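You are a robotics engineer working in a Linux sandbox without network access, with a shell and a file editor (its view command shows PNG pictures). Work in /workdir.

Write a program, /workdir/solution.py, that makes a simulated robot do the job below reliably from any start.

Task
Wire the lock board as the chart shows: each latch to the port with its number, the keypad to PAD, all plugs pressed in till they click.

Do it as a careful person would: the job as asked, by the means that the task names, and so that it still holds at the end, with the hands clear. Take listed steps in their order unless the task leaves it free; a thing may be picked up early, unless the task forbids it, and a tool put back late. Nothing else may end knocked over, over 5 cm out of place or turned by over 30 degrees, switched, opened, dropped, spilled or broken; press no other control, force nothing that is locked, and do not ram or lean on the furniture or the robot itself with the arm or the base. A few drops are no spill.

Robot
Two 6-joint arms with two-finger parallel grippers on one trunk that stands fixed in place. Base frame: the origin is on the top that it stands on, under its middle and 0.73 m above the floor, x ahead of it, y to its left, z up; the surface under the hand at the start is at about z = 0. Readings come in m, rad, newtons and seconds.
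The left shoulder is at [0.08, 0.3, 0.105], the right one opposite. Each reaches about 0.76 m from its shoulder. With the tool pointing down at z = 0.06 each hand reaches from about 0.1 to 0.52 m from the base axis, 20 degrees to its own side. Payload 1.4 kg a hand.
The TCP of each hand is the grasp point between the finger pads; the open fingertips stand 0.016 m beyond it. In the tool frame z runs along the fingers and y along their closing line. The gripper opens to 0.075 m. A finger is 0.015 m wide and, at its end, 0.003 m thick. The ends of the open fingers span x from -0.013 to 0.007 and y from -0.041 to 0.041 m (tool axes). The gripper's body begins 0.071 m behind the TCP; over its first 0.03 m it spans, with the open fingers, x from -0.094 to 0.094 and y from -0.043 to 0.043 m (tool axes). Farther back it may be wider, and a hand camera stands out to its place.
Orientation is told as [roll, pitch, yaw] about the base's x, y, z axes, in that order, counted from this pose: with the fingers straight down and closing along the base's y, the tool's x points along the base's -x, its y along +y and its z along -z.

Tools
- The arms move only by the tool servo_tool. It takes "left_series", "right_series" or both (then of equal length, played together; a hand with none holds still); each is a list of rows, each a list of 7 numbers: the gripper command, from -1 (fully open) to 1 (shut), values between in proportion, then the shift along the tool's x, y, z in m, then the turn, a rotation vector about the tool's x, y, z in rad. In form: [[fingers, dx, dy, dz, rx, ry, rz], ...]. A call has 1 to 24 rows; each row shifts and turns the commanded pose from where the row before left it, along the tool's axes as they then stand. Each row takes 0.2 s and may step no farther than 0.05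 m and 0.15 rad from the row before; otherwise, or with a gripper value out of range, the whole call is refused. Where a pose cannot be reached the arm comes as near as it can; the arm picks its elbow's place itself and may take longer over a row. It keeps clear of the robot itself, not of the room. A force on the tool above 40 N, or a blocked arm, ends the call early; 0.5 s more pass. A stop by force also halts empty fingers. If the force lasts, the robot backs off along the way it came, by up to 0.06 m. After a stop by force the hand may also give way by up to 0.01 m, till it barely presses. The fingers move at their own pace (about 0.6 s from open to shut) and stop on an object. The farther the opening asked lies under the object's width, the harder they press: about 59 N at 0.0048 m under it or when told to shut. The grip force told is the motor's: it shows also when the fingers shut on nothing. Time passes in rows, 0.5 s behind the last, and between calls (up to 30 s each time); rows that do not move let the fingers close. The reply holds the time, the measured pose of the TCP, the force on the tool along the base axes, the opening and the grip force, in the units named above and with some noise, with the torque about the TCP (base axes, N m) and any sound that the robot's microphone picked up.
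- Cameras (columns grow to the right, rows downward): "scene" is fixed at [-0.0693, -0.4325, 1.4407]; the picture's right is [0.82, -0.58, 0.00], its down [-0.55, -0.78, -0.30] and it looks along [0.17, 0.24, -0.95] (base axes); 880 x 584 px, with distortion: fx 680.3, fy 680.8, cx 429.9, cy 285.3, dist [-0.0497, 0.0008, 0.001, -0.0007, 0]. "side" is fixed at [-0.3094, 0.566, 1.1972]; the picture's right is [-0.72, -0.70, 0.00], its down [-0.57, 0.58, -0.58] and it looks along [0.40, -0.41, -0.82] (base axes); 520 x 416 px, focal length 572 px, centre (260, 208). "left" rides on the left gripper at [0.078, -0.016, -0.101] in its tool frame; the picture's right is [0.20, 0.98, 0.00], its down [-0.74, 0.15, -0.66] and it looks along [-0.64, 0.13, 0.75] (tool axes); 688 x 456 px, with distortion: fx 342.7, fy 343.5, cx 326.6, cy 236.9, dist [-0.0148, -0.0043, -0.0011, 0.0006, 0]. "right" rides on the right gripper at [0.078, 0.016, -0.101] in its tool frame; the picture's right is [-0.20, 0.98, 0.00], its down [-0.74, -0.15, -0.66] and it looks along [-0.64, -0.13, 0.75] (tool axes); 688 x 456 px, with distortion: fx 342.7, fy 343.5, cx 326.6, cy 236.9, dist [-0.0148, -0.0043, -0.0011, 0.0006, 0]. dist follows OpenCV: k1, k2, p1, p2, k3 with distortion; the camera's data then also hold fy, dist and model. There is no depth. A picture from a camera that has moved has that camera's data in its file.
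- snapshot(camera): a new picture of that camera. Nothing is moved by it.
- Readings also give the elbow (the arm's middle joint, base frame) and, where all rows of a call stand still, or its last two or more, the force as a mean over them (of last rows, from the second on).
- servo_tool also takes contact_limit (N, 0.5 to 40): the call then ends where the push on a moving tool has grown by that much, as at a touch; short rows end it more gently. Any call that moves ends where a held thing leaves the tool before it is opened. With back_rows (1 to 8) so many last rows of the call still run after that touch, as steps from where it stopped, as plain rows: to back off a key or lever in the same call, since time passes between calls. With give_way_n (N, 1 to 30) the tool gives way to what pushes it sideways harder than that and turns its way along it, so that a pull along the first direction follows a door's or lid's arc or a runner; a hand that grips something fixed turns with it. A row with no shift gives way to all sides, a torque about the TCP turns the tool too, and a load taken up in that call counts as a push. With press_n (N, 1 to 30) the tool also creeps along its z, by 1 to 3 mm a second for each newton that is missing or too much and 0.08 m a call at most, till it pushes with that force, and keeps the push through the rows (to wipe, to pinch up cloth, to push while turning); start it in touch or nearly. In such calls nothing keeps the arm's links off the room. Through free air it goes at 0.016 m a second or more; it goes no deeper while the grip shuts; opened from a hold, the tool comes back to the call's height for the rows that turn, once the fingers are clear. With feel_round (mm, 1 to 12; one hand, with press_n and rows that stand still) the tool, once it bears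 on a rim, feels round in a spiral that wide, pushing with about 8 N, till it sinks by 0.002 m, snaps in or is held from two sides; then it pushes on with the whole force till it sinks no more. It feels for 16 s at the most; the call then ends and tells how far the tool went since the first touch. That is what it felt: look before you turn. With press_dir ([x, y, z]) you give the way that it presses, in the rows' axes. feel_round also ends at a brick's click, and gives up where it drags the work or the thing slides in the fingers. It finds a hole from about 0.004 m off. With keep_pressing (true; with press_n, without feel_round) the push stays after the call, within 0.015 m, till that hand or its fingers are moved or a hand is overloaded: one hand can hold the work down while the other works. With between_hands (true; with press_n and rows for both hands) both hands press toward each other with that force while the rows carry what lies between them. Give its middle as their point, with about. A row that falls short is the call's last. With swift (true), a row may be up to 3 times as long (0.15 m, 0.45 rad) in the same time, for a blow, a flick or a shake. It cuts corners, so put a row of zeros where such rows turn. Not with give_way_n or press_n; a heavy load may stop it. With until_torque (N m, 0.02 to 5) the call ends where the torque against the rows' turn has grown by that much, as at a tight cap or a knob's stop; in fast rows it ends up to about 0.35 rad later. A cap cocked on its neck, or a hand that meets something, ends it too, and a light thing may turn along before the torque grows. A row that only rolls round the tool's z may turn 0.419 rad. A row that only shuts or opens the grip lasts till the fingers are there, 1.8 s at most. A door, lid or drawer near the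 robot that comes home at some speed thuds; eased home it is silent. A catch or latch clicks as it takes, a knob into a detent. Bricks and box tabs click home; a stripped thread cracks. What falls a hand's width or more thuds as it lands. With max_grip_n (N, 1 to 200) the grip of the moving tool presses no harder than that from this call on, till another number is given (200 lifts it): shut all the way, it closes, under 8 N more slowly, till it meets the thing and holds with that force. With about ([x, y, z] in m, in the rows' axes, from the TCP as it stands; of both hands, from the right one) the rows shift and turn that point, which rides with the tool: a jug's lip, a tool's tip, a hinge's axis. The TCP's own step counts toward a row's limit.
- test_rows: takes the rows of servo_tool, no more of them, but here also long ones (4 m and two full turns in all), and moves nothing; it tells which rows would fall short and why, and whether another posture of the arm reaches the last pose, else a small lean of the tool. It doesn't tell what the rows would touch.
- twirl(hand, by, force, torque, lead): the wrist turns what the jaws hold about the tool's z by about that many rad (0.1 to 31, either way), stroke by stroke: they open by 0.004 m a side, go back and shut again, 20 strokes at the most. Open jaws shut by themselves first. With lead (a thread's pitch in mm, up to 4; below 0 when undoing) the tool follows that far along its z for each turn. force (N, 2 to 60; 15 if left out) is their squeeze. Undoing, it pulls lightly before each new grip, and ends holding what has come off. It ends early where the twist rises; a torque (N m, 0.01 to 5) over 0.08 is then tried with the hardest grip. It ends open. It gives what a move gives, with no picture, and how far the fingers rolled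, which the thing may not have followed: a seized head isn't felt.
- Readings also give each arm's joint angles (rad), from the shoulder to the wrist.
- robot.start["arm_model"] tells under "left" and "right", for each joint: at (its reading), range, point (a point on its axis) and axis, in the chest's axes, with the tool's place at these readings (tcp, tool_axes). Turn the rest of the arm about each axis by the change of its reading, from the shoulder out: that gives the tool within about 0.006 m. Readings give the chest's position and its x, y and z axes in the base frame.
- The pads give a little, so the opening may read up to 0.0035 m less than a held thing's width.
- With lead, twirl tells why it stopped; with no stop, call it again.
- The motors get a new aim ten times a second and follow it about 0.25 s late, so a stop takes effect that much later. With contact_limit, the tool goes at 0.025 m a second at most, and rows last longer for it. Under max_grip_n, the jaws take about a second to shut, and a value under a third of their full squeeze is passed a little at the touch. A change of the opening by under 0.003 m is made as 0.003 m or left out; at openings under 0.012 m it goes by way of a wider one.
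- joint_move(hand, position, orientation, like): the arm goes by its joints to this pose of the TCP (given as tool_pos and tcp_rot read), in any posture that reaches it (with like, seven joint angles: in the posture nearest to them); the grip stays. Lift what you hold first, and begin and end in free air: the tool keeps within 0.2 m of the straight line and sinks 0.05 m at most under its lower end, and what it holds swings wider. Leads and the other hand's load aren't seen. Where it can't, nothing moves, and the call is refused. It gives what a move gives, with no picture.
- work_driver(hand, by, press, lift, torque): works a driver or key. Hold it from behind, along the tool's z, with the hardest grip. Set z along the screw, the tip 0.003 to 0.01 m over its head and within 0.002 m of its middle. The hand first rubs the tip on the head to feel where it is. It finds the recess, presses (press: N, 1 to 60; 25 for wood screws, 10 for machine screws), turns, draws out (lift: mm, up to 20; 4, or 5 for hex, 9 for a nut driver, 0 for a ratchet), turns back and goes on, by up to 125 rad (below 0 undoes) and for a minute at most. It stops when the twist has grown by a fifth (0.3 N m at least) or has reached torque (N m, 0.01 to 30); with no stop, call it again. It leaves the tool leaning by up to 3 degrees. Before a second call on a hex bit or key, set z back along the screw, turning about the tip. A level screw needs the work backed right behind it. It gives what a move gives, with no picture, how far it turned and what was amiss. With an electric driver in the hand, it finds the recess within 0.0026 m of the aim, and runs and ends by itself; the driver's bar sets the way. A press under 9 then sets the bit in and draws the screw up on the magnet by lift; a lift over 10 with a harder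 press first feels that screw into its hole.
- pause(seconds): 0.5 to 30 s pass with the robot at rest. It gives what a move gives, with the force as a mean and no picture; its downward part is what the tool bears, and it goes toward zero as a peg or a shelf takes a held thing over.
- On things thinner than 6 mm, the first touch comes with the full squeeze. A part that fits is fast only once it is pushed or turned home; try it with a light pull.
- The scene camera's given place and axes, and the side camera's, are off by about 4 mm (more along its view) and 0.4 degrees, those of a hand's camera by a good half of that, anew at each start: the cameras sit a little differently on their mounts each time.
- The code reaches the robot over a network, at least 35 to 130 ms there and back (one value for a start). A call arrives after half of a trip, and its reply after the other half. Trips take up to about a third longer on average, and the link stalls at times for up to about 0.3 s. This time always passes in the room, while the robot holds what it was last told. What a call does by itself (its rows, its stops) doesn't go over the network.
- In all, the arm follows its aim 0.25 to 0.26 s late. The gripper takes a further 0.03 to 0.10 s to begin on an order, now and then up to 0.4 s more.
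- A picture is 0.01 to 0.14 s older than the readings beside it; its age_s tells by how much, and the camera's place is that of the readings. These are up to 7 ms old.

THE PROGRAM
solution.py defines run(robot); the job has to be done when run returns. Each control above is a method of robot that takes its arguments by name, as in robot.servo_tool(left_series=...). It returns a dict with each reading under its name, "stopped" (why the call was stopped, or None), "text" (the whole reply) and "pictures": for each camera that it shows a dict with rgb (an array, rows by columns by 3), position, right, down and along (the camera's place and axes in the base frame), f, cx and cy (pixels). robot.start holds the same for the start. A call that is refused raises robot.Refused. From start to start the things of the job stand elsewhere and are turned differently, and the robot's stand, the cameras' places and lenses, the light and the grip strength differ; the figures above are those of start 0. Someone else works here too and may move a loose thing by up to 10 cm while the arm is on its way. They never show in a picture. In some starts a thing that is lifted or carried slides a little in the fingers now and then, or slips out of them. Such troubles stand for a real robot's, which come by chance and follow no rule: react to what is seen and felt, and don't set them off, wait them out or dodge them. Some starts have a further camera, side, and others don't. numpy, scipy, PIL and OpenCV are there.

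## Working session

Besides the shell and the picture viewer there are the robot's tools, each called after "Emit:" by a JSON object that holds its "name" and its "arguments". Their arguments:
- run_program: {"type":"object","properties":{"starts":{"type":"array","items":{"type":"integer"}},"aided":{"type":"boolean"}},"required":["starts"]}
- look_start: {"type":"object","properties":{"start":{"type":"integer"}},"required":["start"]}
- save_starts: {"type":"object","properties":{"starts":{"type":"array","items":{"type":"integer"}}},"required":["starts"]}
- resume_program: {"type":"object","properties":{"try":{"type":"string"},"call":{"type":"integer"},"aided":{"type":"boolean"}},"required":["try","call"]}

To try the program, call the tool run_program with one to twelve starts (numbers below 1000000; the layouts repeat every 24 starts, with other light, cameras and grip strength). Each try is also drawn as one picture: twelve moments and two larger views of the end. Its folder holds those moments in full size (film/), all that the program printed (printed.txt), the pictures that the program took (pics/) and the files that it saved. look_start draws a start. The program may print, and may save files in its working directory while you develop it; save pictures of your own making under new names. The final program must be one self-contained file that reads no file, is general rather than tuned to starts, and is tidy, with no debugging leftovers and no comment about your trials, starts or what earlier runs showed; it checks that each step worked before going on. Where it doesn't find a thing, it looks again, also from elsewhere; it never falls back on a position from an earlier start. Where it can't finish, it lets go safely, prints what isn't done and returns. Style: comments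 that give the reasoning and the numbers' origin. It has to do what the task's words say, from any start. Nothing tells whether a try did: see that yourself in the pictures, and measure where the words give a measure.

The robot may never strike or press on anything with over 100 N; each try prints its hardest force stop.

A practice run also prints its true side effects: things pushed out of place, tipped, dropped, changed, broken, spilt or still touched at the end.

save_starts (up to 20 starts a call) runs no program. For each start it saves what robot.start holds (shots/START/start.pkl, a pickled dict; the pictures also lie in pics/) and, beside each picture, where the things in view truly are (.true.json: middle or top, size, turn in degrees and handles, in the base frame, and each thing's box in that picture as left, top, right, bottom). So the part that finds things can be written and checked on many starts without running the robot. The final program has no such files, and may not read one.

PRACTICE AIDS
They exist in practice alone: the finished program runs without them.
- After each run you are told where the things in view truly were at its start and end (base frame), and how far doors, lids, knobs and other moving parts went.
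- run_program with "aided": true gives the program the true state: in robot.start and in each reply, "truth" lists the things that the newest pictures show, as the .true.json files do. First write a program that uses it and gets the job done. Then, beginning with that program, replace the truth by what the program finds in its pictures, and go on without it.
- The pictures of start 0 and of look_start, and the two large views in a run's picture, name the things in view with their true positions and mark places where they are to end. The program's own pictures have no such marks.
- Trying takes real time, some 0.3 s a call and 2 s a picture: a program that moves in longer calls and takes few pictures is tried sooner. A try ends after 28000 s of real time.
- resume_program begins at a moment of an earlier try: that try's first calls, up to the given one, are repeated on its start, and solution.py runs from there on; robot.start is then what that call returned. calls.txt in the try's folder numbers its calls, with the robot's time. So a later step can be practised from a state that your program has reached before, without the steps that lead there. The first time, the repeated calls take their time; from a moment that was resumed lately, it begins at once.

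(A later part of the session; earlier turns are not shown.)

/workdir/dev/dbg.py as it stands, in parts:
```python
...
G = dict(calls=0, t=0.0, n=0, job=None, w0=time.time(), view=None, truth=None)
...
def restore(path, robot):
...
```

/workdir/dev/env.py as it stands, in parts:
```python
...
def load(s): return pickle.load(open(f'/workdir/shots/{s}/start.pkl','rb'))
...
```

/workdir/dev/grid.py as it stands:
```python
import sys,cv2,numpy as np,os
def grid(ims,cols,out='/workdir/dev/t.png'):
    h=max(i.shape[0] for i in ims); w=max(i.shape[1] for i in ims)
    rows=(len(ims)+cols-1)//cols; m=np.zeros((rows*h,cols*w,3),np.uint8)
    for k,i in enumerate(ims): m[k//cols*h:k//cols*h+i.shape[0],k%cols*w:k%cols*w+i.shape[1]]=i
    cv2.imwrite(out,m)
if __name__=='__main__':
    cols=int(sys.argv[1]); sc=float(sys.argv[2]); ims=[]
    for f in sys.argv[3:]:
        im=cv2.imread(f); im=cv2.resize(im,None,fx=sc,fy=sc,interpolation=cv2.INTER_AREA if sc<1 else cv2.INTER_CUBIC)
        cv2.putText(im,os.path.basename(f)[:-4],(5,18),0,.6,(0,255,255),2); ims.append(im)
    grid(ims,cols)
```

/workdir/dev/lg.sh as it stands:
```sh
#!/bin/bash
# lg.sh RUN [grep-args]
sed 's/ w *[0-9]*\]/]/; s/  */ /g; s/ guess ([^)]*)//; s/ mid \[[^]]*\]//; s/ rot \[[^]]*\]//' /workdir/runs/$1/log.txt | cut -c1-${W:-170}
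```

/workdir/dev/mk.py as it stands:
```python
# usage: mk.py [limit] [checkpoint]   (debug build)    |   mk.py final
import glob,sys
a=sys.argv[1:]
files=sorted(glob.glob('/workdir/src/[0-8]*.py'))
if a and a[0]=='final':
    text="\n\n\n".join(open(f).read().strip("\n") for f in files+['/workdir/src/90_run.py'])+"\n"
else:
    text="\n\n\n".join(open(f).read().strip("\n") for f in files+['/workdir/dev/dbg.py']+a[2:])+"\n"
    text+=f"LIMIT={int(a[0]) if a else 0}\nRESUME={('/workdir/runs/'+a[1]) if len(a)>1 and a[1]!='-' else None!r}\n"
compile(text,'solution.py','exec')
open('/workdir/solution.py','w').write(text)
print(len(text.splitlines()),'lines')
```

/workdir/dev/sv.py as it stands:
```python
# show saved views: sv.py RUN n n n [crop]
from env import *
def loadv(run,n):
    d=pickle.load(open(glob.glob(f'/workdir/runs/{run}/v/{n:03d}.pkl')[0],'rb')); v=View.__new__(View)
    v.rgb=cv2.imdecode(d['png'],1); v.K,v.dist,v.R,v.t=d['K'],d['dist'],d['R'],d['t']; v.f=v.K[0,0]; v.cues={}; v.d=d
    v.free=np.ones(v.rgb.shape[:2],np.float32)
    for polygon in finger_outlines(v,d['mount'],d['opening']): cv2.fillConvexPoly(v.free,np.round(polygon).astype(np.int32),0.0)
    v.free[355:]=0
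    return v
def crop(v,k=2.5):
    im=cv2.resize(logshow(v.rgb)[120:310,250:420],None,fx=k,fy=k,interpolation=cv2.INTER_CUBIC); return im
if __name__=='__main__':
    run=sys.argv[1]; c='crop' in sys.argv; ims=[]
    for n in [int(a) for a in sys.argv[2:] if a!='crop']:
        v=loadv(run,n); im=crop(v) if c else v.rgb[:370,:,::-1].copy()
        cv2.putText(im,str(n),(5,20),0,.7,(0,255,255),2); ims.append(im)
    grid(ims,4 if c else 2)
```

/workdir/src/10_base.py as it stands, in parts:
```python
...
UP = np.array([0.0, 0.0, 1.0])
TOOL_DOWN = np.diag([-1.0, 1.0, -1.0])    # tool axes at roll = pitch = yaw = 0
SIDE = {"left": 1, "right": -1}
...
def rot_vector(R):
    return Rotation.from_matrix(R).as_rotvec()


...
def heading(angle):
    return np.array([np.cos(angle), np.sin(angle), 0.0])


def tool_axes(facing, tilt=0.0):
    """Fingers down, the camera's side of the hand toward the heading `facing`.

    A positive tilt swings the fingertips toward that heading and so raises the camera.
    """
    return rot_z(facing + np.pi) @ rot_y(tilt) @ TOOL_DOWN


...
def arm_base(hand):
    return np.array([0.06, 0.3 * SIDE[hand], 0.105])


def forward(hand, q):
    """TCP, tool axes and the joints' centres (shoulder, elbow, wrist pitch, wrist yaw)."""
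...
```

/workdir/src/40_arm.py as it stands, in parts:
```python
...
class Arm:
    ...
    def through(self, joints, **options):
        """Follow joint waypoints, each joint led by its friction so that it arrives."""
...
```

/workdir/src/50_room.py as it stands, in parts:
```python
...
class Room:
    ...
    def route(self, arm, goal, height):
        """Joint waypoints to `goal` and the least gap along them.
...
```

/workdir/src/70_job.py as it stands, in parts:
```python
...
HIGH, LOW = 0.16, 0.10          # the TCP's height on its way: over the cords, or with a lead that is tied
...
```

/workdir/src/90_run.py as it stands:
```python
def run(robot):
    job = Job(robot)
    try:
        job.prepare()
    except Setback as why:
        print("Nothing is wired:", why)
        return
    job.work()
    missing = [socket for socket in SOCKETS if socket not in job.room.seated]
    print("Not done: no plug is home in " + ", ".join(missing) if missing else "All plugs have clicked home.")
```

```bash
cd /workdir; W=170 dev/lg.sh 027_start10 | grep "CONNECT\|RECOVER\|!!\|FETCH\|INSERT\|best of\|TURN\|stands"
```

```text
[ 3 5.5] === CONNECT blue keypad None
[ 8 17.6] best of 2: inf
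[ 15 32.2] best of 2: 11.1 b[-291.6 -433.4 13.7] hd81 tl77 y0.8 q0.85 right [-297.8 -436.1 22.2] f90 t-1 r36
[ 26 49.8] TURN (x2.9 y0.1 z10.7 a63) -> 25 at [-112. -132. 18.] way [ 0. -1. 0.] tilts [-20. -20.]
[ 39 67.9] INSERT keypad (x-1.1 y0.4 z11.2 a23) facing 270
[ 46 77.3] !! servo_tool heard snap stopped None
[ 49 81.0] === CONNECT blue PAD keypad
[ 71 135.6] best of 1: 9.5 b[-156.9 -312. 7.5] hd-109 tl90 y0.0 q0.84 right [-154.5 -305.7 15.9] f-109 t25 r0
[ 80 147.9] TURN (x4.5 y0.4 z9.4 a86) -> 25 at [-112. -132. 18.] way [ 0. -1. 0.] tilts [-33.9 -20. ]
[ 91 162.2] INSERT PAD (x0.9 y0.9 z10.6 a28) facing 270
[ 98 172.5] !! servo_tool heard snap stopped None
[ 101 175.9] === CONNECT red latch 2 None
[ 105 181.5] best of 6: 6.7 r[ 90.2 -297.6 8.6] hd67 tl90 y0.0 q0.94 right [ 87.4 -304.3 16.4] f67 t35 r-1
[ 117 203.2] TURN (x3.7 y0.4 z10.9 a68) -> 25 at [ 88. -180. 18.] way [-1. 0. 0.] tilts [-20. -20.]
[ 129 219.3] INSERT latch 2 (x-3.0 y0.6 z15.9 a29) facing 150
[ 138 232.2] !! servo_tool heard snap stopped None
[ 141 235.9] === CONNECT red port 2 latch 2
[ 147 249.9] best of 1: inf
[ 147 249.9] FETCH r[ 136.8 -267.3 10.1] hd-120 tl86 y0.3 q0.68
[ 147 249.9] best of 1: 4.9 r[ 80. -270. 28.] hd0 tl0 y0.0 q1.00 right [ 76.3 -270. 36.9] f180 t-15 r0
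[ 165 282.6] best of 1: 13.0 r[ 121. -294.6 10. ] hd-92 tl89 y0.0 q0.84 right [ 118.9 -289.1 19.2] f-93 t14 r-14
[ 186 304.5] RECOVER <run_path>.Setback: the plug keeps moving
[ 188 307.6] === CONNECT red port 2 latch 2
[ 196 324.1] best of 1: 15.9 r[ 121.4 -293. 8.4] hd-81 tl90 y1.0 q0.90 right [ 118.8 -289.6 18.5] f-95 t1 r-16
[ 216 350.6] TURN (x2.4 y0.6 z15.7 a83) -> 25 at [ 88. -180. 18.] way [-1. 0. 0.] tilts [-30.6 -20. ]
[ 226 363.9] INSERT port 2 (x-6.9 y0.4 z19.0 a26) facing 180
[ 233 374.6] !! servo_tool heard snap stopped None
[ 236 378.4] === CONNECT red latch 4 None
[ 236 378.4] best of 4: 7.0 r[ -50.2 -284.3 8. ] hd79 tl90 y0.0 q0.96 right [ -51.6 -291.4 15.8] f79 t35 r-0
[ 247 395.5] TURN (x1.7 y0.4 z10.3 a62) -> 15 at [ -35.5 -202. 18. ] way [0. 1. 0.] tilts [-10. -10.]
[ 259 408.7] INSERT latch 4 (x-7.3 y0.4 z13.2 a20) facing 135
[ 266 419.4] !! servo_tool heard snap stopped None
[ 269 423.1] === CONNECT red port 4 latch 4
[ 273 430.5] best of 1: 10.1 r[ -92.7 -243.1 7. ] hd177 tl90 y0.0 q0.88 right [ -87.2 -243.1 16.4] f177 t15 r-1
[ 281 442.4] TURN (x3.6 y0.4 z10.2 a72) -> 25 at [ -84. -132. 18.] way [ 0. -1. 0.] tilts [-20.4 -20. ]
[ 294 459.6] INSERT port 4 (x-5.7 y0.6 z15.5 a27) facing 165
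[ 302 473.1] !! servo_tool heard snap stopped None
[ 305 477.1] === CONNECT red latch 6 None
[ 305 477.1] best of 2: 11.5 r[-148.5 -219.7 12. ] hd-92 tl72 y0.1 q0.80 right [-152.8 -217.4 24.9] f-83 t-0 r-17
[ 338 521.7] RECOVER <run_path>.Setback: the plug keeps moving
[ 340 523.5] === CONNECT red latch 6 None
[ 340 523.5] best of 2: 13.2 r[-148. -219.3 10.8] hd-90 tl70 y0.1 q0.51 right [-150.7 -211.6 22.3] f100 t-17 r6
[ 371 555.9] RECOVER <run_path>.Setback: the plug keeps moving
[ 373 557.7] === CONNECT red latch 6 None
[ 373 557.7] best of 2: 13.3 r[-148. -219.2 10.7] hd-90 tl71 y0.1 q0.53 right [-150.8 -213.2 23.3] f101 t-8 r7
[ 404 590.1] RECOVER <run_path>.Setback: the plug keeps moving
[ 406 592.0] === CONNECT red latch 6 None
[ 406 592.0] best of 2: 13.2 r[-148.2 -219.3 11. ] hd-90 tl71 y0.1 q0.54 right [-150.7 -211.5 22.5] f100 t-17 r5
[ 437 622.2] RECOVER <run_path>.Setback: the plug keeps moving
[ 439 624.0] === CONNECT red port 6 None
[ 439 624.0] best of 2: 10.7 r[-149.4 -219.3 11.9] hd-89 tl70 y0.9 q0.50 right [-148.7 -215.9 22.2] f-71 t2 r9
[ 445 633.1] RECOVER <run_path>.Setback: the right arm does not reach
[ 446 635.4] === CONNECT red port 6 None
[ 446 635.4] best of 2: 14.9 r[-148.6 -220.2 10.9] hd-91 tl72 y1.0 q0.51 right [-151.8 -213.9 23.3] f100 t-9 r10
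[ 449 639.0] RECOVER <run_path>.Setback: the plug can't be taken as it lies
[ 451 642.3] === CONNECT red port 6 None
[ 451 642.3] best of 2: inf
[ 473 679.8] best of 8: 10.1 r[ 34.2 275. 6.8] hd-96 tl90 y0.0 q0.70 left [ 34.8 280.4 16.2] f-96 t15 r0
[ 481 698.1] TURN (x4.4 y0.0 z9.5 a77) -> 25 at [ -4. 132. 18.] way [0. 1. 0.] tilts [-25.1 -20. ]
[ 494 717.1] INSERT port 6 (x-7.3 y-0.1 z17.8 a22) facing 165
[ 501 728.5] !! servo_tool heard snap stopped None
[ 504 732.2] === CONNECT red latch 6 port 6
[ 513 754.2] best of 1: 8.0 r[99.8 65.6 15.4] hd0 tl54 y0.0 q0.75 right [92.2 65.6 22.8] f180 t-39 r0
[ 515 759.2] RECOVER <run_path>.Setback: the plug is no longer where it was
[ 517 762.4] === CONNECT red latch 6 port 6
[ 522 771.8] best of 1: inf
[ 522 771.8] FETCH r[105.3 71.2 10.8] hd67 tl81 y0.3 q0.95
[ 522 771.8] best of 1: 3.9 r[40. 30. 43.] hd0 tl0 y0.0 q1.00 right [34.7 30. 51.1] f180 t-25 r0
[ 526 779.8] !! servo_tool heard None stopped stopped in row 3 (right hand): the held thing left the tool; the commanded pose is now the measured one
[ 527 780.7] RECOVER <run_path>.Setback: the right arm was stopped: stopped in row 3 (right hand): the held thing left the tool; the commanded pose is now the measured on
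[ 529 783.1] === CONNECT red latch 6 port 6
[ 533 790.6] best of 1: 12.8 r[117.7 64.1 9.1] hd57 tl90 y1.0 q0.87 right [113. 55.5 19.5] f-111 t-24 r-8
[ 537 797.0] RECOVER <run_path>.Setback: the plug can't be taken as it lies
[ 539 800.0] === CONNECT red latch 6 port 6
[ 554 834.4] best of 1: 13.8 r[111.3 68.3 12. ] hd87 tl98 y0.4 q0.70 right [110. 63.2 21.5] f100 t11 r13
[ 557 846.0] RECOVER <run_path>.Setback: the plug can't be taken as it lies
[ 559 849.3] === CONNECT red latch 6 port 6
[ 580 901.6] RECOVER <run_path>.Setback: the lead's free end is not in sight
[ 582 906.7] === CONNECT red latch 6 port 6
[ 594 935.2] best of 1: inf
[ 594 935.2] FETCH r[117.3 64.3 9.1] hd-122 tl96 y0.1 q0.77
[ 594 935.2] RECOVER <run_path>.Setback: the lead's free end can't be reached
[ 596 941.2] === CONNECT red latch 6 port 6
[ 618 997.3] RECOVER <run_path>.Setback: the lead's free end is not in sight
[ 620 1001.9] === CONNECT red latch 6 port 6
[ 624 1009.2] best of 1: 17.0 r[117.7 63.8 9.7] hd56 tl92 y1.0 q0.83 right [114.6 55.3 16.7] f-111 t-28 r2
[ 627 1017.7] RECOVER <run_path>.Setback: the plug can't be taken as it lies
```

```bash
cd /workdir; W=190 dev/lg.sh 027_start10 | awk -F'[][ ]+' '$2>=147 && $2<=200' | cut -c1-190; echo ....; W=170 dev/lg.sh 027_start10 | awk -F'[][ ]+' '$2>=305 && $2<=340'
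```

```text
[ 147 249.9] v49 right [ 76.5 -206. 172.7] f-150 t-30 r0 marks 7 d[-0.5 2.3 -0.4] 
[ 147 249.9] plugs (0.4s) r[418.3 -93.7 9.3] hd-166 tl84 y0.0 q0.84; r[ 136.8 -267.3 10.1] hd-120 tl86 y0.3 q0.68; r[ 336.5 -118.8 8.1] hd-154 tl90 y0.0 q0.48
[ 147 249.9] trace r[ 136.8 -267.3 10.1] hd-120 tl86 y0.3 q0.68 steps 52 misfit 0.53 last [ 138.2 -253. 16.5] zmax 149
[ 147 249.9] best of 1: inf
[ 147 249.9] FETCH r[ 136.8 -267.3 10.1] hd-120 tl86 y0.3 q0.68
[ 147 249.9] fetch plan left [ 80. -270. 3.] inf 
[ 147 249.9] fetch plan right [ 80. -270. 3.] 7.3 [ 143.3 -206.5 81.8] f61 t20 r0
[ 147 249.9] best of 1: 4.9 r[ 80. -270. 28.] hd0 tl0 y0.0 q1.00 right [ 76.3 -270. 36.9] f180 t-15 r0
[ 150 258.1] v50 right [ 142.2 -207.8 133.5] f61 t20 r-0 marks 16 d[-0.4 0.7 0.5] 
[ 157 268.1] v51 right [ 65.1 -258. 200.8] f60 t30 r-0 marks 19 d[-0.3 -0.1 0.3] 
[ 157 268.1] plugs (0.6s) r[ -49.2 -286.9 9.1] hd79 tl90 y0.0 q0.95; r[ 121.9 -293.9 12.2] hd-83 tl112 y0.0 q0.82; r[-147.7 -219.4 13. ] hd-99 tl65 y0.0 q0.64
[ 159 270.2] v52 right [ 46.1 -293.7 178.7] f60 t45 r-0 marks 23 d[ 0.2 0.2 -0.1] 
[ 159 270.2] plugs (0.7s) r[ -49.6 -287.4 9.1] hd79 tl90 y0.0 q0.88; r[ 121.9 -294.5 9.9] hd-82 tl84 y0.0 q0.77; r[-147. -220.5 14. ] hd-100 tl62 y0.1 q0.64
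[ 159 270.2] trace None steps 48 misfit 0.43 last [ 112.6 -260.5 51.5] zmax 92
[ 161 276.3] v53 right [ 42.8 -207.9 162.7] f-180 t-15 r-0 marks 4 d[-0.1 -0.3 0.8] 
[ 161 276.3] plugs (0.1s) r[ 123.1 -295.4 7.6] hd-88 tl89 y0.0 q0.83
[ 161 276.3] trace None steps 48 misfit 0.82 last [ 59.1 -154.5 54.9] zmax 88
[ 163 278.8] v54 right [ 31. -125.9 149.9] f150 t-31 r0 marks 0 d[0. 0. 0.] 
[ 163 278.8] plugs (0.3s) r[ -49.8 -284.1 7.2] hd79 tl90 y0.0 q0.96; r[ 121. -291.6 10.7] hd-82 tl80 y1.0 q0.95
[ 163 278.8] trace None steps 48 misfit 1.31 last [ 134.9 -361.4 0.5] zmax 83
[ 165 282.6] v55 right [ -4. -305.7 169.5] f-150 t-30 r-0 marks 19 d[-0.1 1.1 0.2] 
[ 165 282.6] plugs (0.1s) r[ 121. -294.6 10. ] hd-92 tl89 y0.0 q0.84
[ 165 282.6] trace r[ 121. -294.6 10. ] hd-92 tl89 y0.0 q0.84 steps 52 misfit 1.01 last [ 122.5 -267.6 9.1] zmax 88
[ 165 282.6] best of 1: 13.0 r[ 121. -294.6 10. ] hd-92 tl89 y0.0 q0.84 right [ 118.9 -289.1 19.2] f-93 t14 r-14
[ 167 288.8] v56 right [ 104.9 -275.2 72.5] f-92 t14 r-14 marks 0 d[0. 0. 0.] 
[ 167 288.8] track r[ 122.1 -292.7 6.6] hd-82 tl89 y0.0 q0.93 
[ 167 288.8] grasp 11.5 [ 118.7 -287.3 18.8] f-96 t10 r-18 (x2.9 y0.0 z13.5 a75) 0.023
[ 169 290.6] v57 right [ 112.5 -283. 39.9] f-96 t10 r-19 marks 0 d[0. 0. 0.] 
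[ 169 290.6] track r[ 121.7 -294.3 6.3] hd-81 tl90 y0.0 q0.90 
[ 169 290.6] grasp 10.9 [ 119. -290.9 16.3] f-95 t1 r-17 (x3.0 y0.0 z10.5 a85) 0.023
[ 171 292.4] v58 right [ 110.4 -290.7 29.3] f-95 t1 r-16 marks 0 d[0. 0. 0.] 
[ 171 292.4] track r[ 121.9 -294.6 7.6] hd-81 tl90 y1.0 q0.90 
[ 171 292.4] grasp 10.5 [ 119.3 -291.2 17.6] f-95 t1 r-16 (x3.0 y0.0 z10.5 a85) 0.023
[ 173 293.6] v59 right [ 111.3 -290.6 33.7] f-95 t1 r-16 marks 0 d[0. 0. 0.] 
[ 173 293.6] track r[ 121.5 -295.2 7.2] hd-82 tl90 y1.0 q0.94 
[ 173 293.6] grasp 11.4 [ 117.7 -287.6 18. ] f-82 t25 r-14 (x2.6 y0.0 z13.5 a65) 0.023
[ 175 295.8] v60 right [ 112.2 -280.2 34.1] f-81 t25 r-14 marks 0 d[0. 0. 0.] 
[ 175 295.8] track r[ 121.4 -292.5 8.1] hd-81 tl90 y1.0 q0.92 
[ 175 295.8] grasp 12.0 [ 117.9 -288.8 20.9] f-81 t5 r-13 (x3.0 y0.0 z13.5 a85) 0.023
[ 177 297.5] v61 right [ 111.4 -287.6 36.6] f-81 t6 r-12 marks 0 d[0. 0. 0.] 
[ 177 297.5] track r[ 121.5 -295.1 6.7] hd-81 tl91 y1.0 q0.93 
[ 177 297.5] grasp 11.0 [ 117.9 -291.3 19.6] f-81 t6 r-13 (x3.0 y0.0 z13.5 a85) 0.023
[ 179 298.8] v62 right [ 114.2 -290.7 38.1] f-81 t6 r-13 marks 0 d[0. 0. 0.] 
[ 179 298.8] track r[ 121.7 -295.4 8.2] hd-81 tl91 y1.0 q0.94 
[ 179 298.8] grasp 9.2 [ 118.6 -290.2 17.3] f-81 t16 r-13 (x2.9 y0.0 z10.5 a75) 0.023
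[ 181 300.2] v63 right [ 113.9 -286. 36.2] f-81 t16 r-14 marks 0 d[0. 0. 0.] 
[ 181 300.2] track r[ 121.4 -292.8 7.3] hd-81 tl92 y1.0 q0.93 
[ 181 300.2] grasp 11.4 [ 117.6 -288.8 20. ] f-81 t7 r-13 (x3.0 y0.0 z13.5 a85) 0.023
[ 183 301.6] v64 right [ 110.1 -287.8 33. ] f-81 t7 r-13 marks 0 d[0. 0. 0.] 
[ 183 301.6] track r[ 121.8 -294.8 8. ] hd-81 tl91 y1.0 q0.93 
[ 183 301.6] grasp 11.1 [ 118.2 -290.9 20.8] f-81 t6 r-13 (x3.0 y0.0 z13.5 a85) 0.023
[ 185 302.8] v65 right [ 112. -289.3 36.4] f-81 t6 r-13 marks 0 d[0. 0. 0.] 
[ 185 302.8] track r[ 120.2 -295.2 6.3] hd-81 tl91 y1.0 q0.93 
[ 185 302.8] grasp 10.4 [ 119. -291.4 16.5] f-67 t5 r2 (x3.0 y0.0 z10.5 a85) 0.023
[ 186 304.5] RECOVER <run_path>.Setback: the plug keeps moving
[ 188 307.6] === CONNECT red port 2 latch 2
[ 190 309.4] v66 right [ 60.1 -161.4 154.3] f-60 t30 r-1 marks 13 d[-0.8 -0.1 -0.7] 
[ 190 309.4] plugs (1.7s) r[ -49.5 -286.2 8.5] hd79 tl91 y0.0 q0.95; r[ -95.8 -277.3 9.1] hd79 tl91 y0.0 q0.95; r[-129.5 -229.8 9.4] hd-85 tl83 y0.1 q0.78; r[-147.8 -219.4 12.5] hd-93 tl71 y
[ 192 315.3] v67 right [ 46.8 -224.9 155.5] f-150 t-15 r-0 marks 14 d[0.1 0.9 0.4] 
[ 192 315.3] plugs (0.1s) r[ 121.2 -292.7 7.5] hd-81 tl90 y0.0 q0.92
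[ 192 315.3] trace None steps 48 misfit 0.52 last [ 69. -289.4 77.3] zmax 77
[ 194 319.0] v68 right [ -4.8 -156.7 175.7] f150 t-30 r0 marks 0 d[0. 0. 0.] 
[ 194 319.0] plugs (0.3s) r[ 119.9 -289.8 9.9] hd-82 tl91 y1.0 q0.96; r[ -50.2 -284.3 8. ] hd79 tl90 y0.0 q0.96
[ 194 319.0] trace None steps 48 misfit 1.27 last [ 169. -335.4 -2.8] zmax 76
[ 196 324.1] v69 right [ 70.9 -329.3 172.4] f60 t45 r-0 marks 21 d[ 0.4 -0.3 -0.2] 
[ 196 324.1] plugs (0.4s) r[ 121.4 -293. 8.4] hd-81 tl90 y1.0 q0.90; r[-148.1 -220.1 12.2] hd-91 tl73 y0.1 q0.72; r[-129.2 -230.1 9.6] hd-81 tl89 y0.0 q0.66
[ 196 324.1] trace r[ 121.4 -293. 8.4] hd-81 tl90 y1.0 q0.90 steps 52 misfit 1.18 last [ 119.3 -270.2 5.6] zmax 76
[ 196 324.1] best of 1: 15.9 r[ 121.4 -293. 8.4] hd-81 tl90 y1.0 q0.90 right [ 118.8 -289.6 18.5] f-95 t1 r-16
[ 199 335.4] v70 right [ 102.7 -286.7 70.3] f-95 t1 r-15 marks 0 d[0. 0. 0.] 
[ 199 335.4] track r[ 121.6 -293.5 7.6] hd-81 tl91 y1.0 q0.94 
[ 199 335.4] grasp 12.9 [ 118.4 -287.6 19.6] f-95 t12 r-17 (x2.9 y0.0 z13.5 a75) 0.023
....
[ 305 477.1] === CONNECT red latch 6 None
[ 305 477.1] best of 2: 11.5 r[-148.5 -219.7 12. ] hd-92 tl72 y0.1 q0.80 right [-152.8 -217.4 24.9] f-83 t-0 r-17
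[ 307 483.8] v106 right [-171.4 -217.4 80.2] f-83 t0 r-17 marks 13 d[-0.2 0.8 0.6] 
[ 307 483.8] plugs (0.3s) r[-148.7 -219.4 11. ] hd-93 tl74 y0.1 q0.75; r[-131.9 -231.7 12.5] hd-84 tl74 y0.7 q0.65
[ 307 483.8] track r[-148.7 -219.4 11. ] hd-93 tl74 y0.1 q0.75 
[ 307 483.8] grasp 28.3 [-151.4 -212.7 23.3] f98 t-11 r8 (x-4.6 y0.0 z13.5 a-65) 0.023
[ 311 489.2] v107 right [-202.7 -223.6 101.6] f-138 t-15 r-14 marks 15 d[0.2 0.8 0.4] 
[ 311 489.2] plugs (0.1s) r[-149.5 -219.8 12.1] hd-93 tl73 y0.1 q0.64
[ 311 489.2] track r[-149.5 -219.8 12.1] hd-93 tl73 y0.1 q0.64 
[ 311 489.2] grasp 10.5 [-151.6 -213.3 24.6] f99 t-9 r5 (x-4.6 y0.0 z13.5 a-65) 0.023
[ 315 498.8] v108 right [-220. -180.6 104.2] f-172 t-20 r1 marks 24 d[ 0.4 -0.2 0.7] 
[ 315 498.8] plugs (0.5s) r[-149.6 -219.1 12.2] hd-90 tl70 y0.1 q0.53
[ 315 498.8] track r[-149.6 -219.1 12.1] hd-90 tl70 y0.1 q0.53 
[ 315 498.8] grasp 10.8 [-152. -213.6 21.8] f101 t-7 r8 (x-4.6 y0.0 z10.5 a-65) 0.023
[ 318 502.1] v109 right [-226.3 -196.4 109.8] f-154 t-20 r-2 marks 19 d[0.3 0.6 0.2] 
[ 318 502.1] plugs (0.5s) r[-147.4 -219.3 10.2] hd-109 tl89 y0.0 q0.49
[ 318 502.1] track r[-149. -219.3 11.5] hd-88 tl69 y0.1 q0.52 
[ 318 502.1] grasp 10.9 [-151.4 -214. 21.5] f103 t-6 r7 (x-4.6 y0.0 z10.5 a-65) 0.023
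[ 321 505.0] v110 right [-226.1 -196.4 109.8] f-154 t-20 r-2 marks 18 d[ 0.1 -0.1 -0. ] 
[ 321 505.0] plugs (0.5s) r[-147.6 -219.3 10.5] hd-109 tl89 y0.0 q0.49
[ 321 505.0] track r[-148.6 -219.3 11.2] hd-89 tl70 y0.1 q0.52 
[ 321 505.0] grasp 11.3 [-149.1 -211.8 23.2] f106 t-14 r-7 (x-4.3 y0.0 z13.5 a-55) 0.023
[ 324 507.8] v111 right [-226. -196.4 110. ] f-154 t-20 r-2 marks 18 d[-0. -0. -0.] 
[ 324 507.8] plugs (0.5s) r[-147.8 -219.3 10.7] hd-109 tl89 y0.0 q0.51
[ 324 507.8] track r[-148.2 -219.3 10.9] hd-90 tl71 y0.1 q0.54 
[ 324 507.8] grasp 12.8 [-150.7 -211.5 22.5] f100 t-17 r5 (x-4.3 y0.0 z13.5 a-55) 0.023
[ 327 510.7] v112 right [-225.9 -196.4 110.1] f-154 t-20 r-2 marks 19 d[ 0. 0. -0.] 
[ 327 510.7] plugs (0.4s) r[-147.7 -219.3 10.5] hd-109 tl89 y0.0 q0.50
[ 327 510.7] track r[-148.2 -219.3 10.9] hd-90 tl71 y0.1 q0.54 
[ 327 510.7] grasp 12.2 [-150.7 -211.6 22.5] f100 t-17 r5 (x-4.3 y0.0 z13.5 a-55) 0.023
[ 330 513.5] v113 right [-225.9 -196.3 110.2] f-154 t-20 r-2 marks 19 d[0. 0. 0.] 
[ 330 513.5] plugs (0.3s) r[-148.2 -219.3 10.9] hd-89 tl70 y0.0 q0.53
[ 330 513.5] track r[-148.4 -219.3 11.1] hd-88 tl69 y0.1 q0.53 
[ 330 513.5] grasp 11.1 [-149.2 -211.9 23.2] f106 t-13 r-7 (x-4.3 y0.0 z13.5 a-55) 0.023
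[ 333 516.0] v114 right [-225.7 -196.4 110.2] f-154 t-20 r-2 marks 19 d[ 0. -0. 0.] 
[ 333 516.0] plugs (0.5s) r[-148.5 -219.3 11.1] hd-90 tl70 y0.1 q0.52
[ 333 516.0] track r[-148.7 -219.2 11.2] hd-89 tl69 y0.1 q0.52 
[ 333 516.0] grasp 12.4 [-150.9 -211.8 23.1] f102 t-15 r3 (x-4.3 y0.0 z13.5 a-55) 0.023
[ 336 518.8] v115 right [-225.8 -196.3 110.4] f-154 t-20 r-2 marks 18 d[-0.2 0. -0.1] 
[ 336 518.8] plugs (0.4s) r[-148.1 -219.3 10.8] hd-90 tl71 y0.1 q0.50; r[-135.8 -163.3 15.4] hd130 tl128 y0.4 q0.42
[ 336 518.8] track r[-148. -219.3 10.8] hd-90 tl70 y0.1 q0.51 
[ 336 518.8] grasp 12.4 [-150.7 -211.6 22.3] f100 t-17 r6 (x-4.3 y0.0 z13.5 a-55) 0.023
[ 338 521.7] RECOVER <run_path>.Setback: the plug keeps moving
[ 340 523.5] === CONNECT red latch 6 None
[ 340 523.5] best of 2: 13.2 r[-148. -219.3 10.8] hd-90 tl70 y0.1 q0.51 right [-150.7 -211.6 22.3] f100 t-17 r6
```

```bash
cd /workdir; ls runs/027_start10 | head -40 | tr '\n' ' '; sed -n 305,322p runs/027_start10/calls.txt | cut -c1-300; grep -n "plate" runs/027_start10/log.txt | head -3; head -c 1500 runs/027_start10/printed.txt
```

```text
calls.txt cp0003.pkl cp0026.pkl cp0049.pkl cp0080.pkl cp0101.pkl cp0117.pkl cp0141.pkl cp0188.pkl cp0216.pkl cp0236.pkl cp0247.pkl cp0269.pkl cp0281.pkl cp0305.pkl cp0340.pkl cp0373.pkl cp0406.pkl cp0439.pkl cp0446.pkl cp0451.pkl cp0481.pkl cp0504.pkl cp0517.pkl cp0529.pkl cp0539.pkl cp0559.pkl cp0582.pkl cp0596.pkl cp0620.pkl film film.png log.txt pics printed.txt solution.py v 305 477.1 s servo_tool
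306 483.8 s servo_tool
307 483.9 s snapshot
308 485.9 s servo_tool
309 488.4 s servo_tool
310 489.2 s servo_tool
311 489.3 s snapshot
312 492.9 s servo_tool
313 493.8 s servo_tool
314 498.8 s servo_tool
315 498.9 s snapshot
316 501.3 s servo_tool
317 502.1 s servo_tool
318 502.3 s snapshot
319 504.1 s servo_tool
320 505.0 s servo_tool
321 505.1 s snapshot
322 506.9 s servo_tool
1:[   0    0.0 w   1]   plate score 0.39
2:[   3    5.5 w   9]   plate score 0.33
3:[   3    5.5 w   9] plate [416. -33.  18.] 0.0 chart (np.float64(-285.0), np.float64(165.0)) spots 57 mounts [array([  80. ,  -17.2, -101.8]), array([  83.4,   17.2, -104.1])]
Setback: the plug keeps moving
Setback: the plug keeps moving
Setback: the plug keeps moving
Setback: the plug keeps moving
Setback: the plug keeps moving
Setback: the right arm does not reach
Setback: the plug can't be taken as it lies
Setback: the plug is no longer where it was
Setback: the right arm was stopped: stopped in row 3 (right hand): the held thing left the tool; the commanded pose is now the measured one
Setback: the plug can't be taken as it lies
Setback: the plug can't be taken as it lies
Setback: the lead's free end is not in sight
Setback: the lead's free end can't be reached
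Setback: the lead's free end is not in sight
Setback: the plug can't be taken as it lies
seated 7 t 1024.2 wall 1613
```

```bash
cd /workdir/dev; python3 sv.py 027_start10 106 107 108 110; python3 - <<'E'
from sv import *
for n in (106,107,108,109,110):
    v=loadv('027_start10',n); d=v.d
    print(n,'q',d['q'],'cmd',d['command'], d['pose'][0])
E
```

```text
106 q [ 0.5401 -0.5862  0.      2.4452  1.0186  1.6873 -1.154 ] cmd [ 0.5236 -0.5702  0.      2.4587  1.0139  1.6715 -1.1739] [ 0.2445 -0.2504  0.0802]
107 q [ 0.4712 -0.6557  0.      2.359   1.1247  1.7234 -0.3071] cmd [ 0.1946 -0.4122  0.      2.3227  1.108   1.7703  1.656 ] [ 0.2132 -0.2566  0.1016]
108 q [ 0.5364 -0.6546  0.      2.3329  1.1387  1.6788  0.403 ] cmd [ 0.167  -0.36    0.      2.3033  1.1216  1.7544  1.6298] [ 0.196  -0.2136  0.1042]
109 q [ 0.4764 -0.7163  0.      2.3324  1.1801  1.5994  0.0267] cmd [ 0.1055 -0.421   0.      2.3492  1.0798  1.6988  1.5218] [ 0.1897 -0.2293  0.1098]
110 q [ 0.4741 -0.7168  0.      2.3327  1.1793  1.597   0.0255] cmd [ 0.0581 -0.3903  0.      2.3095  1.08    1.6595  1.4498] [ 0.1899 -0.2293  0.1098]
```

View /workdir/dev/t.png

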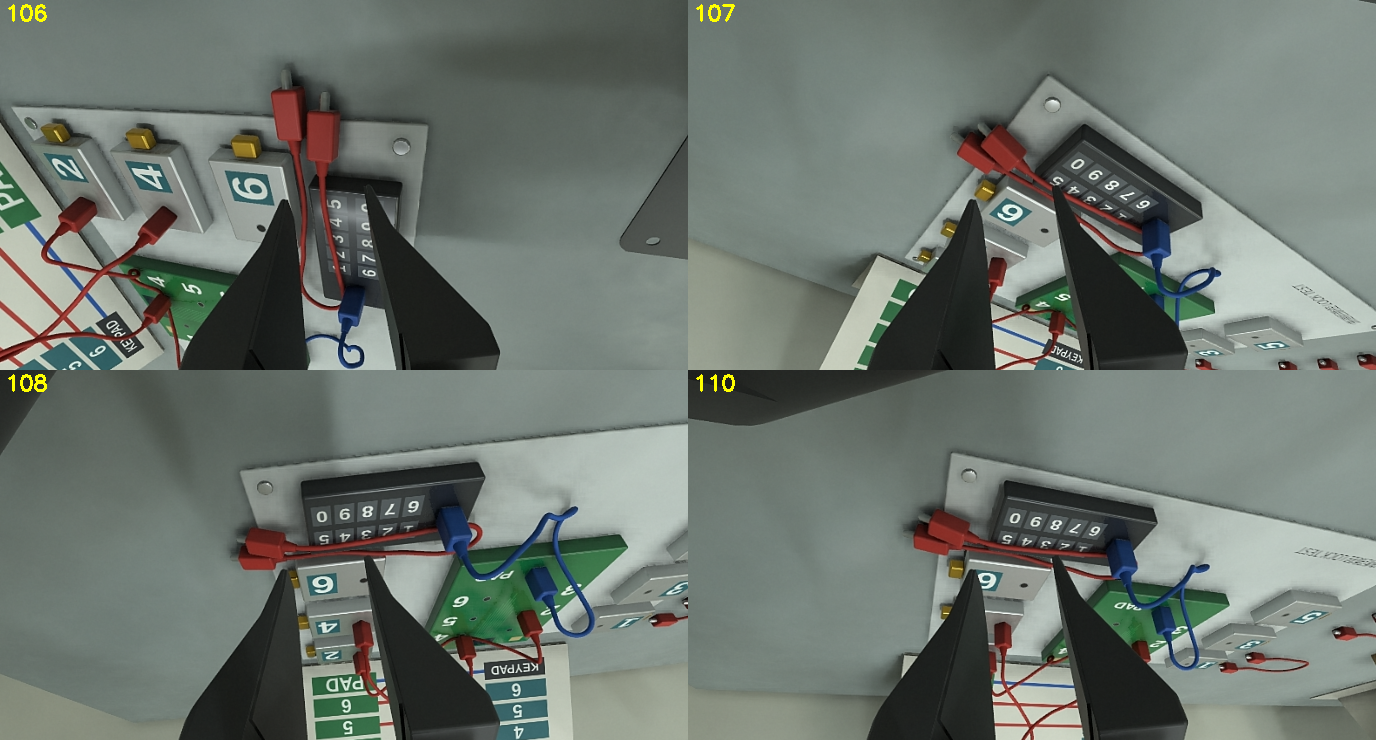

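```bash
cd /workdir; cat > dev/x_self.py <<'E'
def run(robot):
    job = restore('/workdir/runs/027_start10/cp0305.pkl', robot); G['job']=job
    arm = job.arms['right']
    out=open('log.txt','w')
    def P(*a): print(*a,file=out); out.flush()
    P(robot.start['text'][:600])
    P(arm.q, arm.command)
    q1=np.array([0.5236,-0.5702,0,2.4587,1.0139,1.6715,-1.1739]); q2=np.array([0.1946,-0.4122,0,2.3227,1.108,1.7703,1.656])
    arm.through(job.room.route(arm,q1,HIGH)[0])
    P(arm.q)
    joints=job.room.route(arm,q2,LOW)[0]
    for q in joints: P(np.round(q,2).tolist(), forward('right',q)[0]*1000)
    rows=[]; last_p,last_R,_=forward('right',arm.command)
    for q in joints:
        p,R,_=forward('right',q); rows.append([0.,*map(float,last_R.T@(p-last_p)),*map(float,rot_vector(last_R.T@R))]); last_p,last_R=p,R
    r=robot.test_rows(right_series=rows[:24]); P({k:v for k,v in r.items() if k!='pictures'})
    r=robot.servo_tool(right_series=rows[:24]); P({k:v for k,v in r.items() if k!='pictures'})
    r=robot.servo_tool(right_series=[[0.]*7]*2); P(r['text'])
    r=robot.servo_tool(right_series=[[0.,0,0,-0.02,0,0,0]]*2); P(r['text'])
E
python3 dev/mk.py 0 - dev/x_self.py
```

```text
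2134 lines
```

Emit:
{"name": "resume_program", "arguments": {"try": "027_start10", "call": 305}}

```text
start 10: the program crashed; ended at 482 s after 3 calls; force stops 0; side effects: none; picture: runs/028_start10/film.png
truly, at the start (base frame, m): red lead middle [0.227, 0.368, 0.003]; red plug middle [0.215, 0.272, 0.007], turned 7.0 degrees; red plug middle [0.263, 0.278, 0.007], turned 7.0 degrees; red lead middle [0.235, -0.446, 0.005]; red plug middle [0.264, -0.354, 0.007], turned 178.0 degrees; red plug middle [0.217, -0.35, 0.007], turned 176.0 degrees; red lead middle [0.338, 0.372, 0.003]; red plug middle [0.309, 0.279, 0.007], turned -4.0 degrees; red plug middle [0.357, 0.276, 0.007], turned -4.0 degrees; red lead middle [0.317, -0.42, 0.003]; red plug middle [0.358, -0.332, 0.007], turned 169.0 degrees; red plug middle [0.31, -0.323, 0.007], turned 169.0 degrees; red lead middle [0.494, 0.317, 0.003]; red plug middle [0.458, 0.228, 0.007], turned -8.0 degrees; red plug middle [0.505, 0.221, 0.007], turned -8.0 degrees; red lead middle [0.484, -0.438, 0.003]
truly, at the end (base frame, m): red lead middle [0.227, 0.368, 0.003]; red plug middle [0.215, 0.272, 0.007], turned 7.0 degrees; red plug middle [0.263, 0.278, 0.007], turned 7.0 degrees; red lead middle [0.27, -0.177, 0.018]; red plug middle [0.259, -0.265, 0.012], turned -2.0 degrees; red plug middle [0.278, -0.275, 0.009], turned 3.0 degrees; red lead middle [0.338, 0.372, 0.003]; red plug middle [0.309, 0.279, 0.007], turned -4.0 degrees; red plug middle [0.357, 0.276, 0.007], turned -4.0 degrees; red lead middle [0.439, -0.147, 0.1]; red plug middle [0.39, -0.195, 0.031], turned -136.0 degrees; red plug middle [0.45, -0.074, 0.035], turned -105.0 degrees; red lead middle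 [0.494, 0.317, 0.003]; red plug middle [0.458, 0.228, 0.007], turned -8.0 degrees; red plug middle [0.505, 0.221, 0.007], turned -8.0 degrees; red lead middle [0.452, -0.097, 0.045]
Traceback (most recent call last):
  File "solution.py", line 2130, in run
    r=robot.servo_tool(right_series=rows[:24]); P({k:v for k,v in r.items() if k!='pictures'})
Refused: row 1 steps farther than a row can; nothing moved
```

```bash
cd /workdir; cat > dev/x_self.py <<'E'
def run(robot):
    import re
    res=[]
    for hand in ('right',):
        p0=np.array(robot.start[hand+'_tool_pos']); R0=Rotation.from_euler("xyz", robot.start[hand + "_tcp_rot"]).as_matrix() @ TOOL_DOWN
        for az in (-30,0,30,60,80):
            for f in range(-90,91,30):
                for t in (-40,-15,10,35):
                    for z in (0.02,0.10,0.18):
                        a=np.radians(az)*-SIDE[hand]
                        R=tool_axes(a+np.pi+np.radians(f),np.radians(t))
                        ps=[arm_base(hand)*[1,1,0]+heading(a)*r+z*UP for r in np.arange(0.31,0.075,-0.01)]
                        rows=[[0.,*map(float,R0.T@(ps[0]-p0)),*map(float,rot_vector(R0.T@R))]]+[[0.,*map(float,R.T@(b-a_)),0.,0.,0.] for a_,b in zip(ps,ps[1:])]
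                        r=robot.test_rows(**{hand+'_series':rows})
                        res.append((hand,az,f,t,z,ps,R,r['text']))
    pickle.dump(res,open('self.pkl','wb'))
E
python3 dev/mk.py 0 - dev/x_self.py
```

```text
2131 lines
```

Emit:
{"name": "run_program", "arguments": {"starts": [0]}}

```text
start 0: the program ran to its end; ended at 46 s after 420 calls; force stops 0; side effects: none; picture: runs/029_start0/film.png
truly, at the start (base frame, m): red lead middle [0.175, 0.276, 0.003]; red plug middle [0.132, 0.189, 0.007], turned -13.0 degrees; red plug middle [0.179, 0.179, 0.007], turned -13.0 degrees; red lead middle [0.272, -0.47, 0.004]; red plug middle [0.254, -0.377, 0.007], turned -152.0 degrees; red plug middle [0.209, -0.394, 0.007], turned -154.0 degrees; red lead middle [0.336, 0.357, 0.003]; red plug middle [0.286, 0.274, 0.007], turned -17.0 degrees; red plug middle [0.332, 0.26, 0.007], turned -17.0 degrees; red lead middle [0.321, -0.431, 0.003]; red plug middle [0.343, -0.338, 0.007], turned 178.0 degrees; red plug middle [0.297, -0.337, 0.007], turned -172.0 degrees; red lead middle [0.525, 0.354, 0.003]; red plug middle [0.461, 0.281, 0.007], turned -27.0 degrees; red plug middle [0.504, 0.259, 0.007], turned -27.0 degrees; red lead middle [0.418, -0.45, 0.003]
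truly, at the end (base frame, m): red lead middle [0.175, 0.276, 0.003]; red plug middle [0.132, 0.189, 0.007], turned -13.0 degrees; red plug middle [0.179, 0.179, 0.007], turned -13.0 degrees; red lead middle [0.272, -0.47, 0.004]; red plug middle [0.254, -0.377, 0.007], turned -152.0 degrees; red plug middle [0.209, -0.394, 0.007], turned -154.0 degrees; red lead middle [0.336, 0.357, 0.003]; red plug middle [0.286, 0.274, 0.007], turned -17.0 degrees; red plug middle [0.332, 0.26, 0.007], turned -17.0 degrees; red lead middle [0.321, -0.431, 0.003]; red plug middle [0.343, -0.338, 0.007], turned 178.0 degrees; red plug middle [0.297, -0.337, 0.007], turned -172.0 degrees; red lead middle [0.525, 0.354, 0.003]; red plug middle [0.461, 0.281, 0.007], turned -27.0 degrees; red plug middle [0.504, 0.259, 0.007], turned -27.0 degrees; red lead middle [0.418, -0.45, 0.003]
```

```bash
cd /workdir/dev; cat > s1.py <<'E'
from env import *
import re,collections
res=pickle.load(open('/workdir/runs/029_start0/self.pkl','rb'))
C=collections.Counter(); rows=[]
for hand,az,f,t,z,ps,R,text in res:
    m=re.search(r"\(row (\d+): ([^;]*);",text)
    why=m.group(2) if m else text[:50]; k=int(m.group(1)) if m else 25
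    C[why]+=1
    rows.append((az,f,t,z,k,why,ps,R))
print(C)
if __name__=='__main__':
  for az in (-30,0,30,60,80):
    print('az',az)
    for z in (0.02,0.10,0.18):
      print(' z',z,' | '.join(' '.join(f"{32-k:2d}{'*' if 'body' in why or 'itself' in why else ' '}" for a,f,t,zz,k,why,_,_ in rows if a==az and zz==z and t==tt) for tt in (-40,-15,10,35)))
E
python3 s1.py
```

```text
Counter({"the arm would meet the robot's body": 219, 'joint 4 at its end (1 is at the shoulder)': 174, 'joint 6 at its end (1 is at the shoulder)': 10, 'every row is in reach': 8, 'joint 4, 6 at its end (1 is at the shoulder)': 7, "the arm can't take that pose from this posture": 2})
az -30
 z 0.02 16  13* 12* 18* 21* 14* 17  | 12* 12* 11* 19* 17* 12* 12* | 13* 11*  9* 13* 14* 10* 12* | 13* 11* 31  31  31  10* 10*
 z 0.1 16  11*  9* 21* 17* 12* 17  | 11* 10*  8* 13* 11* 10* 11* | 10* 10*  8*  8*  8* 10* 10* | 10* 31  31  31  31  31  11*
 z 0.18 31  16  10   7  11  16  31  | 31  14  10   9  10  14  31  | 31  31  31  31  31  31  31  | 31  31  31  31  31  31  31 
az 0
 z 0.02 17  13* 16* 18* 17* 12* 16  | 12* 12* 11* 19* 17* 12* 12* | 12* 10*  8* 13* 14* 10* 12* | 10*  7  31  31  31  10* 10*
 z 0.1 17  11*  9* 21* 17* 12* 16  | 11* 10*  8* 14* 11* 10* 11* | 10* 10*  8*  8*  8* 10* 10* | 10* 31  31  31  31  31  11*
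 z 0.18 31  16  11   7  10  16  31  | 31  14  10   9  10  14  31  | 31  31  31  31  31  31  31  | 31  31  31  31  31  31  31 
az 30
 z 0.02 17  13* 19* 21* 15* 12* 17  | 12* 12* 11* 19* 17* 12* 12* | 12* 10*  8* 13* 13* 11* 13* | 10*  7  31  31  31  11* 14*
 z 0.1 17  11*  9* 21* 17* 12* 17  | 11* 10*  8* 13* 11* 10* 11* | 10* 10*  8*  8*  8* 10* 10* | 10* 31  31  31  31  31  11*
 z 0.18 31  16  11   7  11  16  31  | 31  14  10   9  10  15  31  | 31  31  31  31  31  31  31  | 31  31  31  31  31  31  31 
az 60
 z 0.02 22* 15* 19* 24* 16* 15* 17  | 15* 12* 11* 19* 17* 15* 15* | 14* 10*  8* 13* 14* 14* 15* | 13*  7  31  31  31  14* 21*
 z 0.1 16  11   9* 21* 17* 12* 17  | 11* 10*  8* 13* 11* 10* 11* | 10* 10*  8*  8*  8* 10* 10* | 10* 31  31  31  31  31  11*
 z 0.18 31  16  11   7  11  16  31  | 31  14  10   9  10  14  31  | 31  31  31  31  31  31  31  | 31  31  31  31  31  31  31 
az 80
 z 0.02 31* 31* 31* 26* 16* 18* 17  | 31* 31* 12* 19* 28* 31* 16* | 16* 13* 10* 13* 30* 31* 31* | 15* 13* 31  31  31  31* 31*
 z 0.1 31* 31*  9  21* 17* 12* 17  | 28* 10*  8* 14* 11* 10* 11* | 10* 10*  8*  8*  8* 30* 10* | 10* 31  31  31  31  31  31*
 z 0.18 31  31* 10   7  11  16  31  | 31  15  10   9  10  14  31  | 31  31  31  31  31  31  31  | 31  31  31  31  31  31  31 
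```

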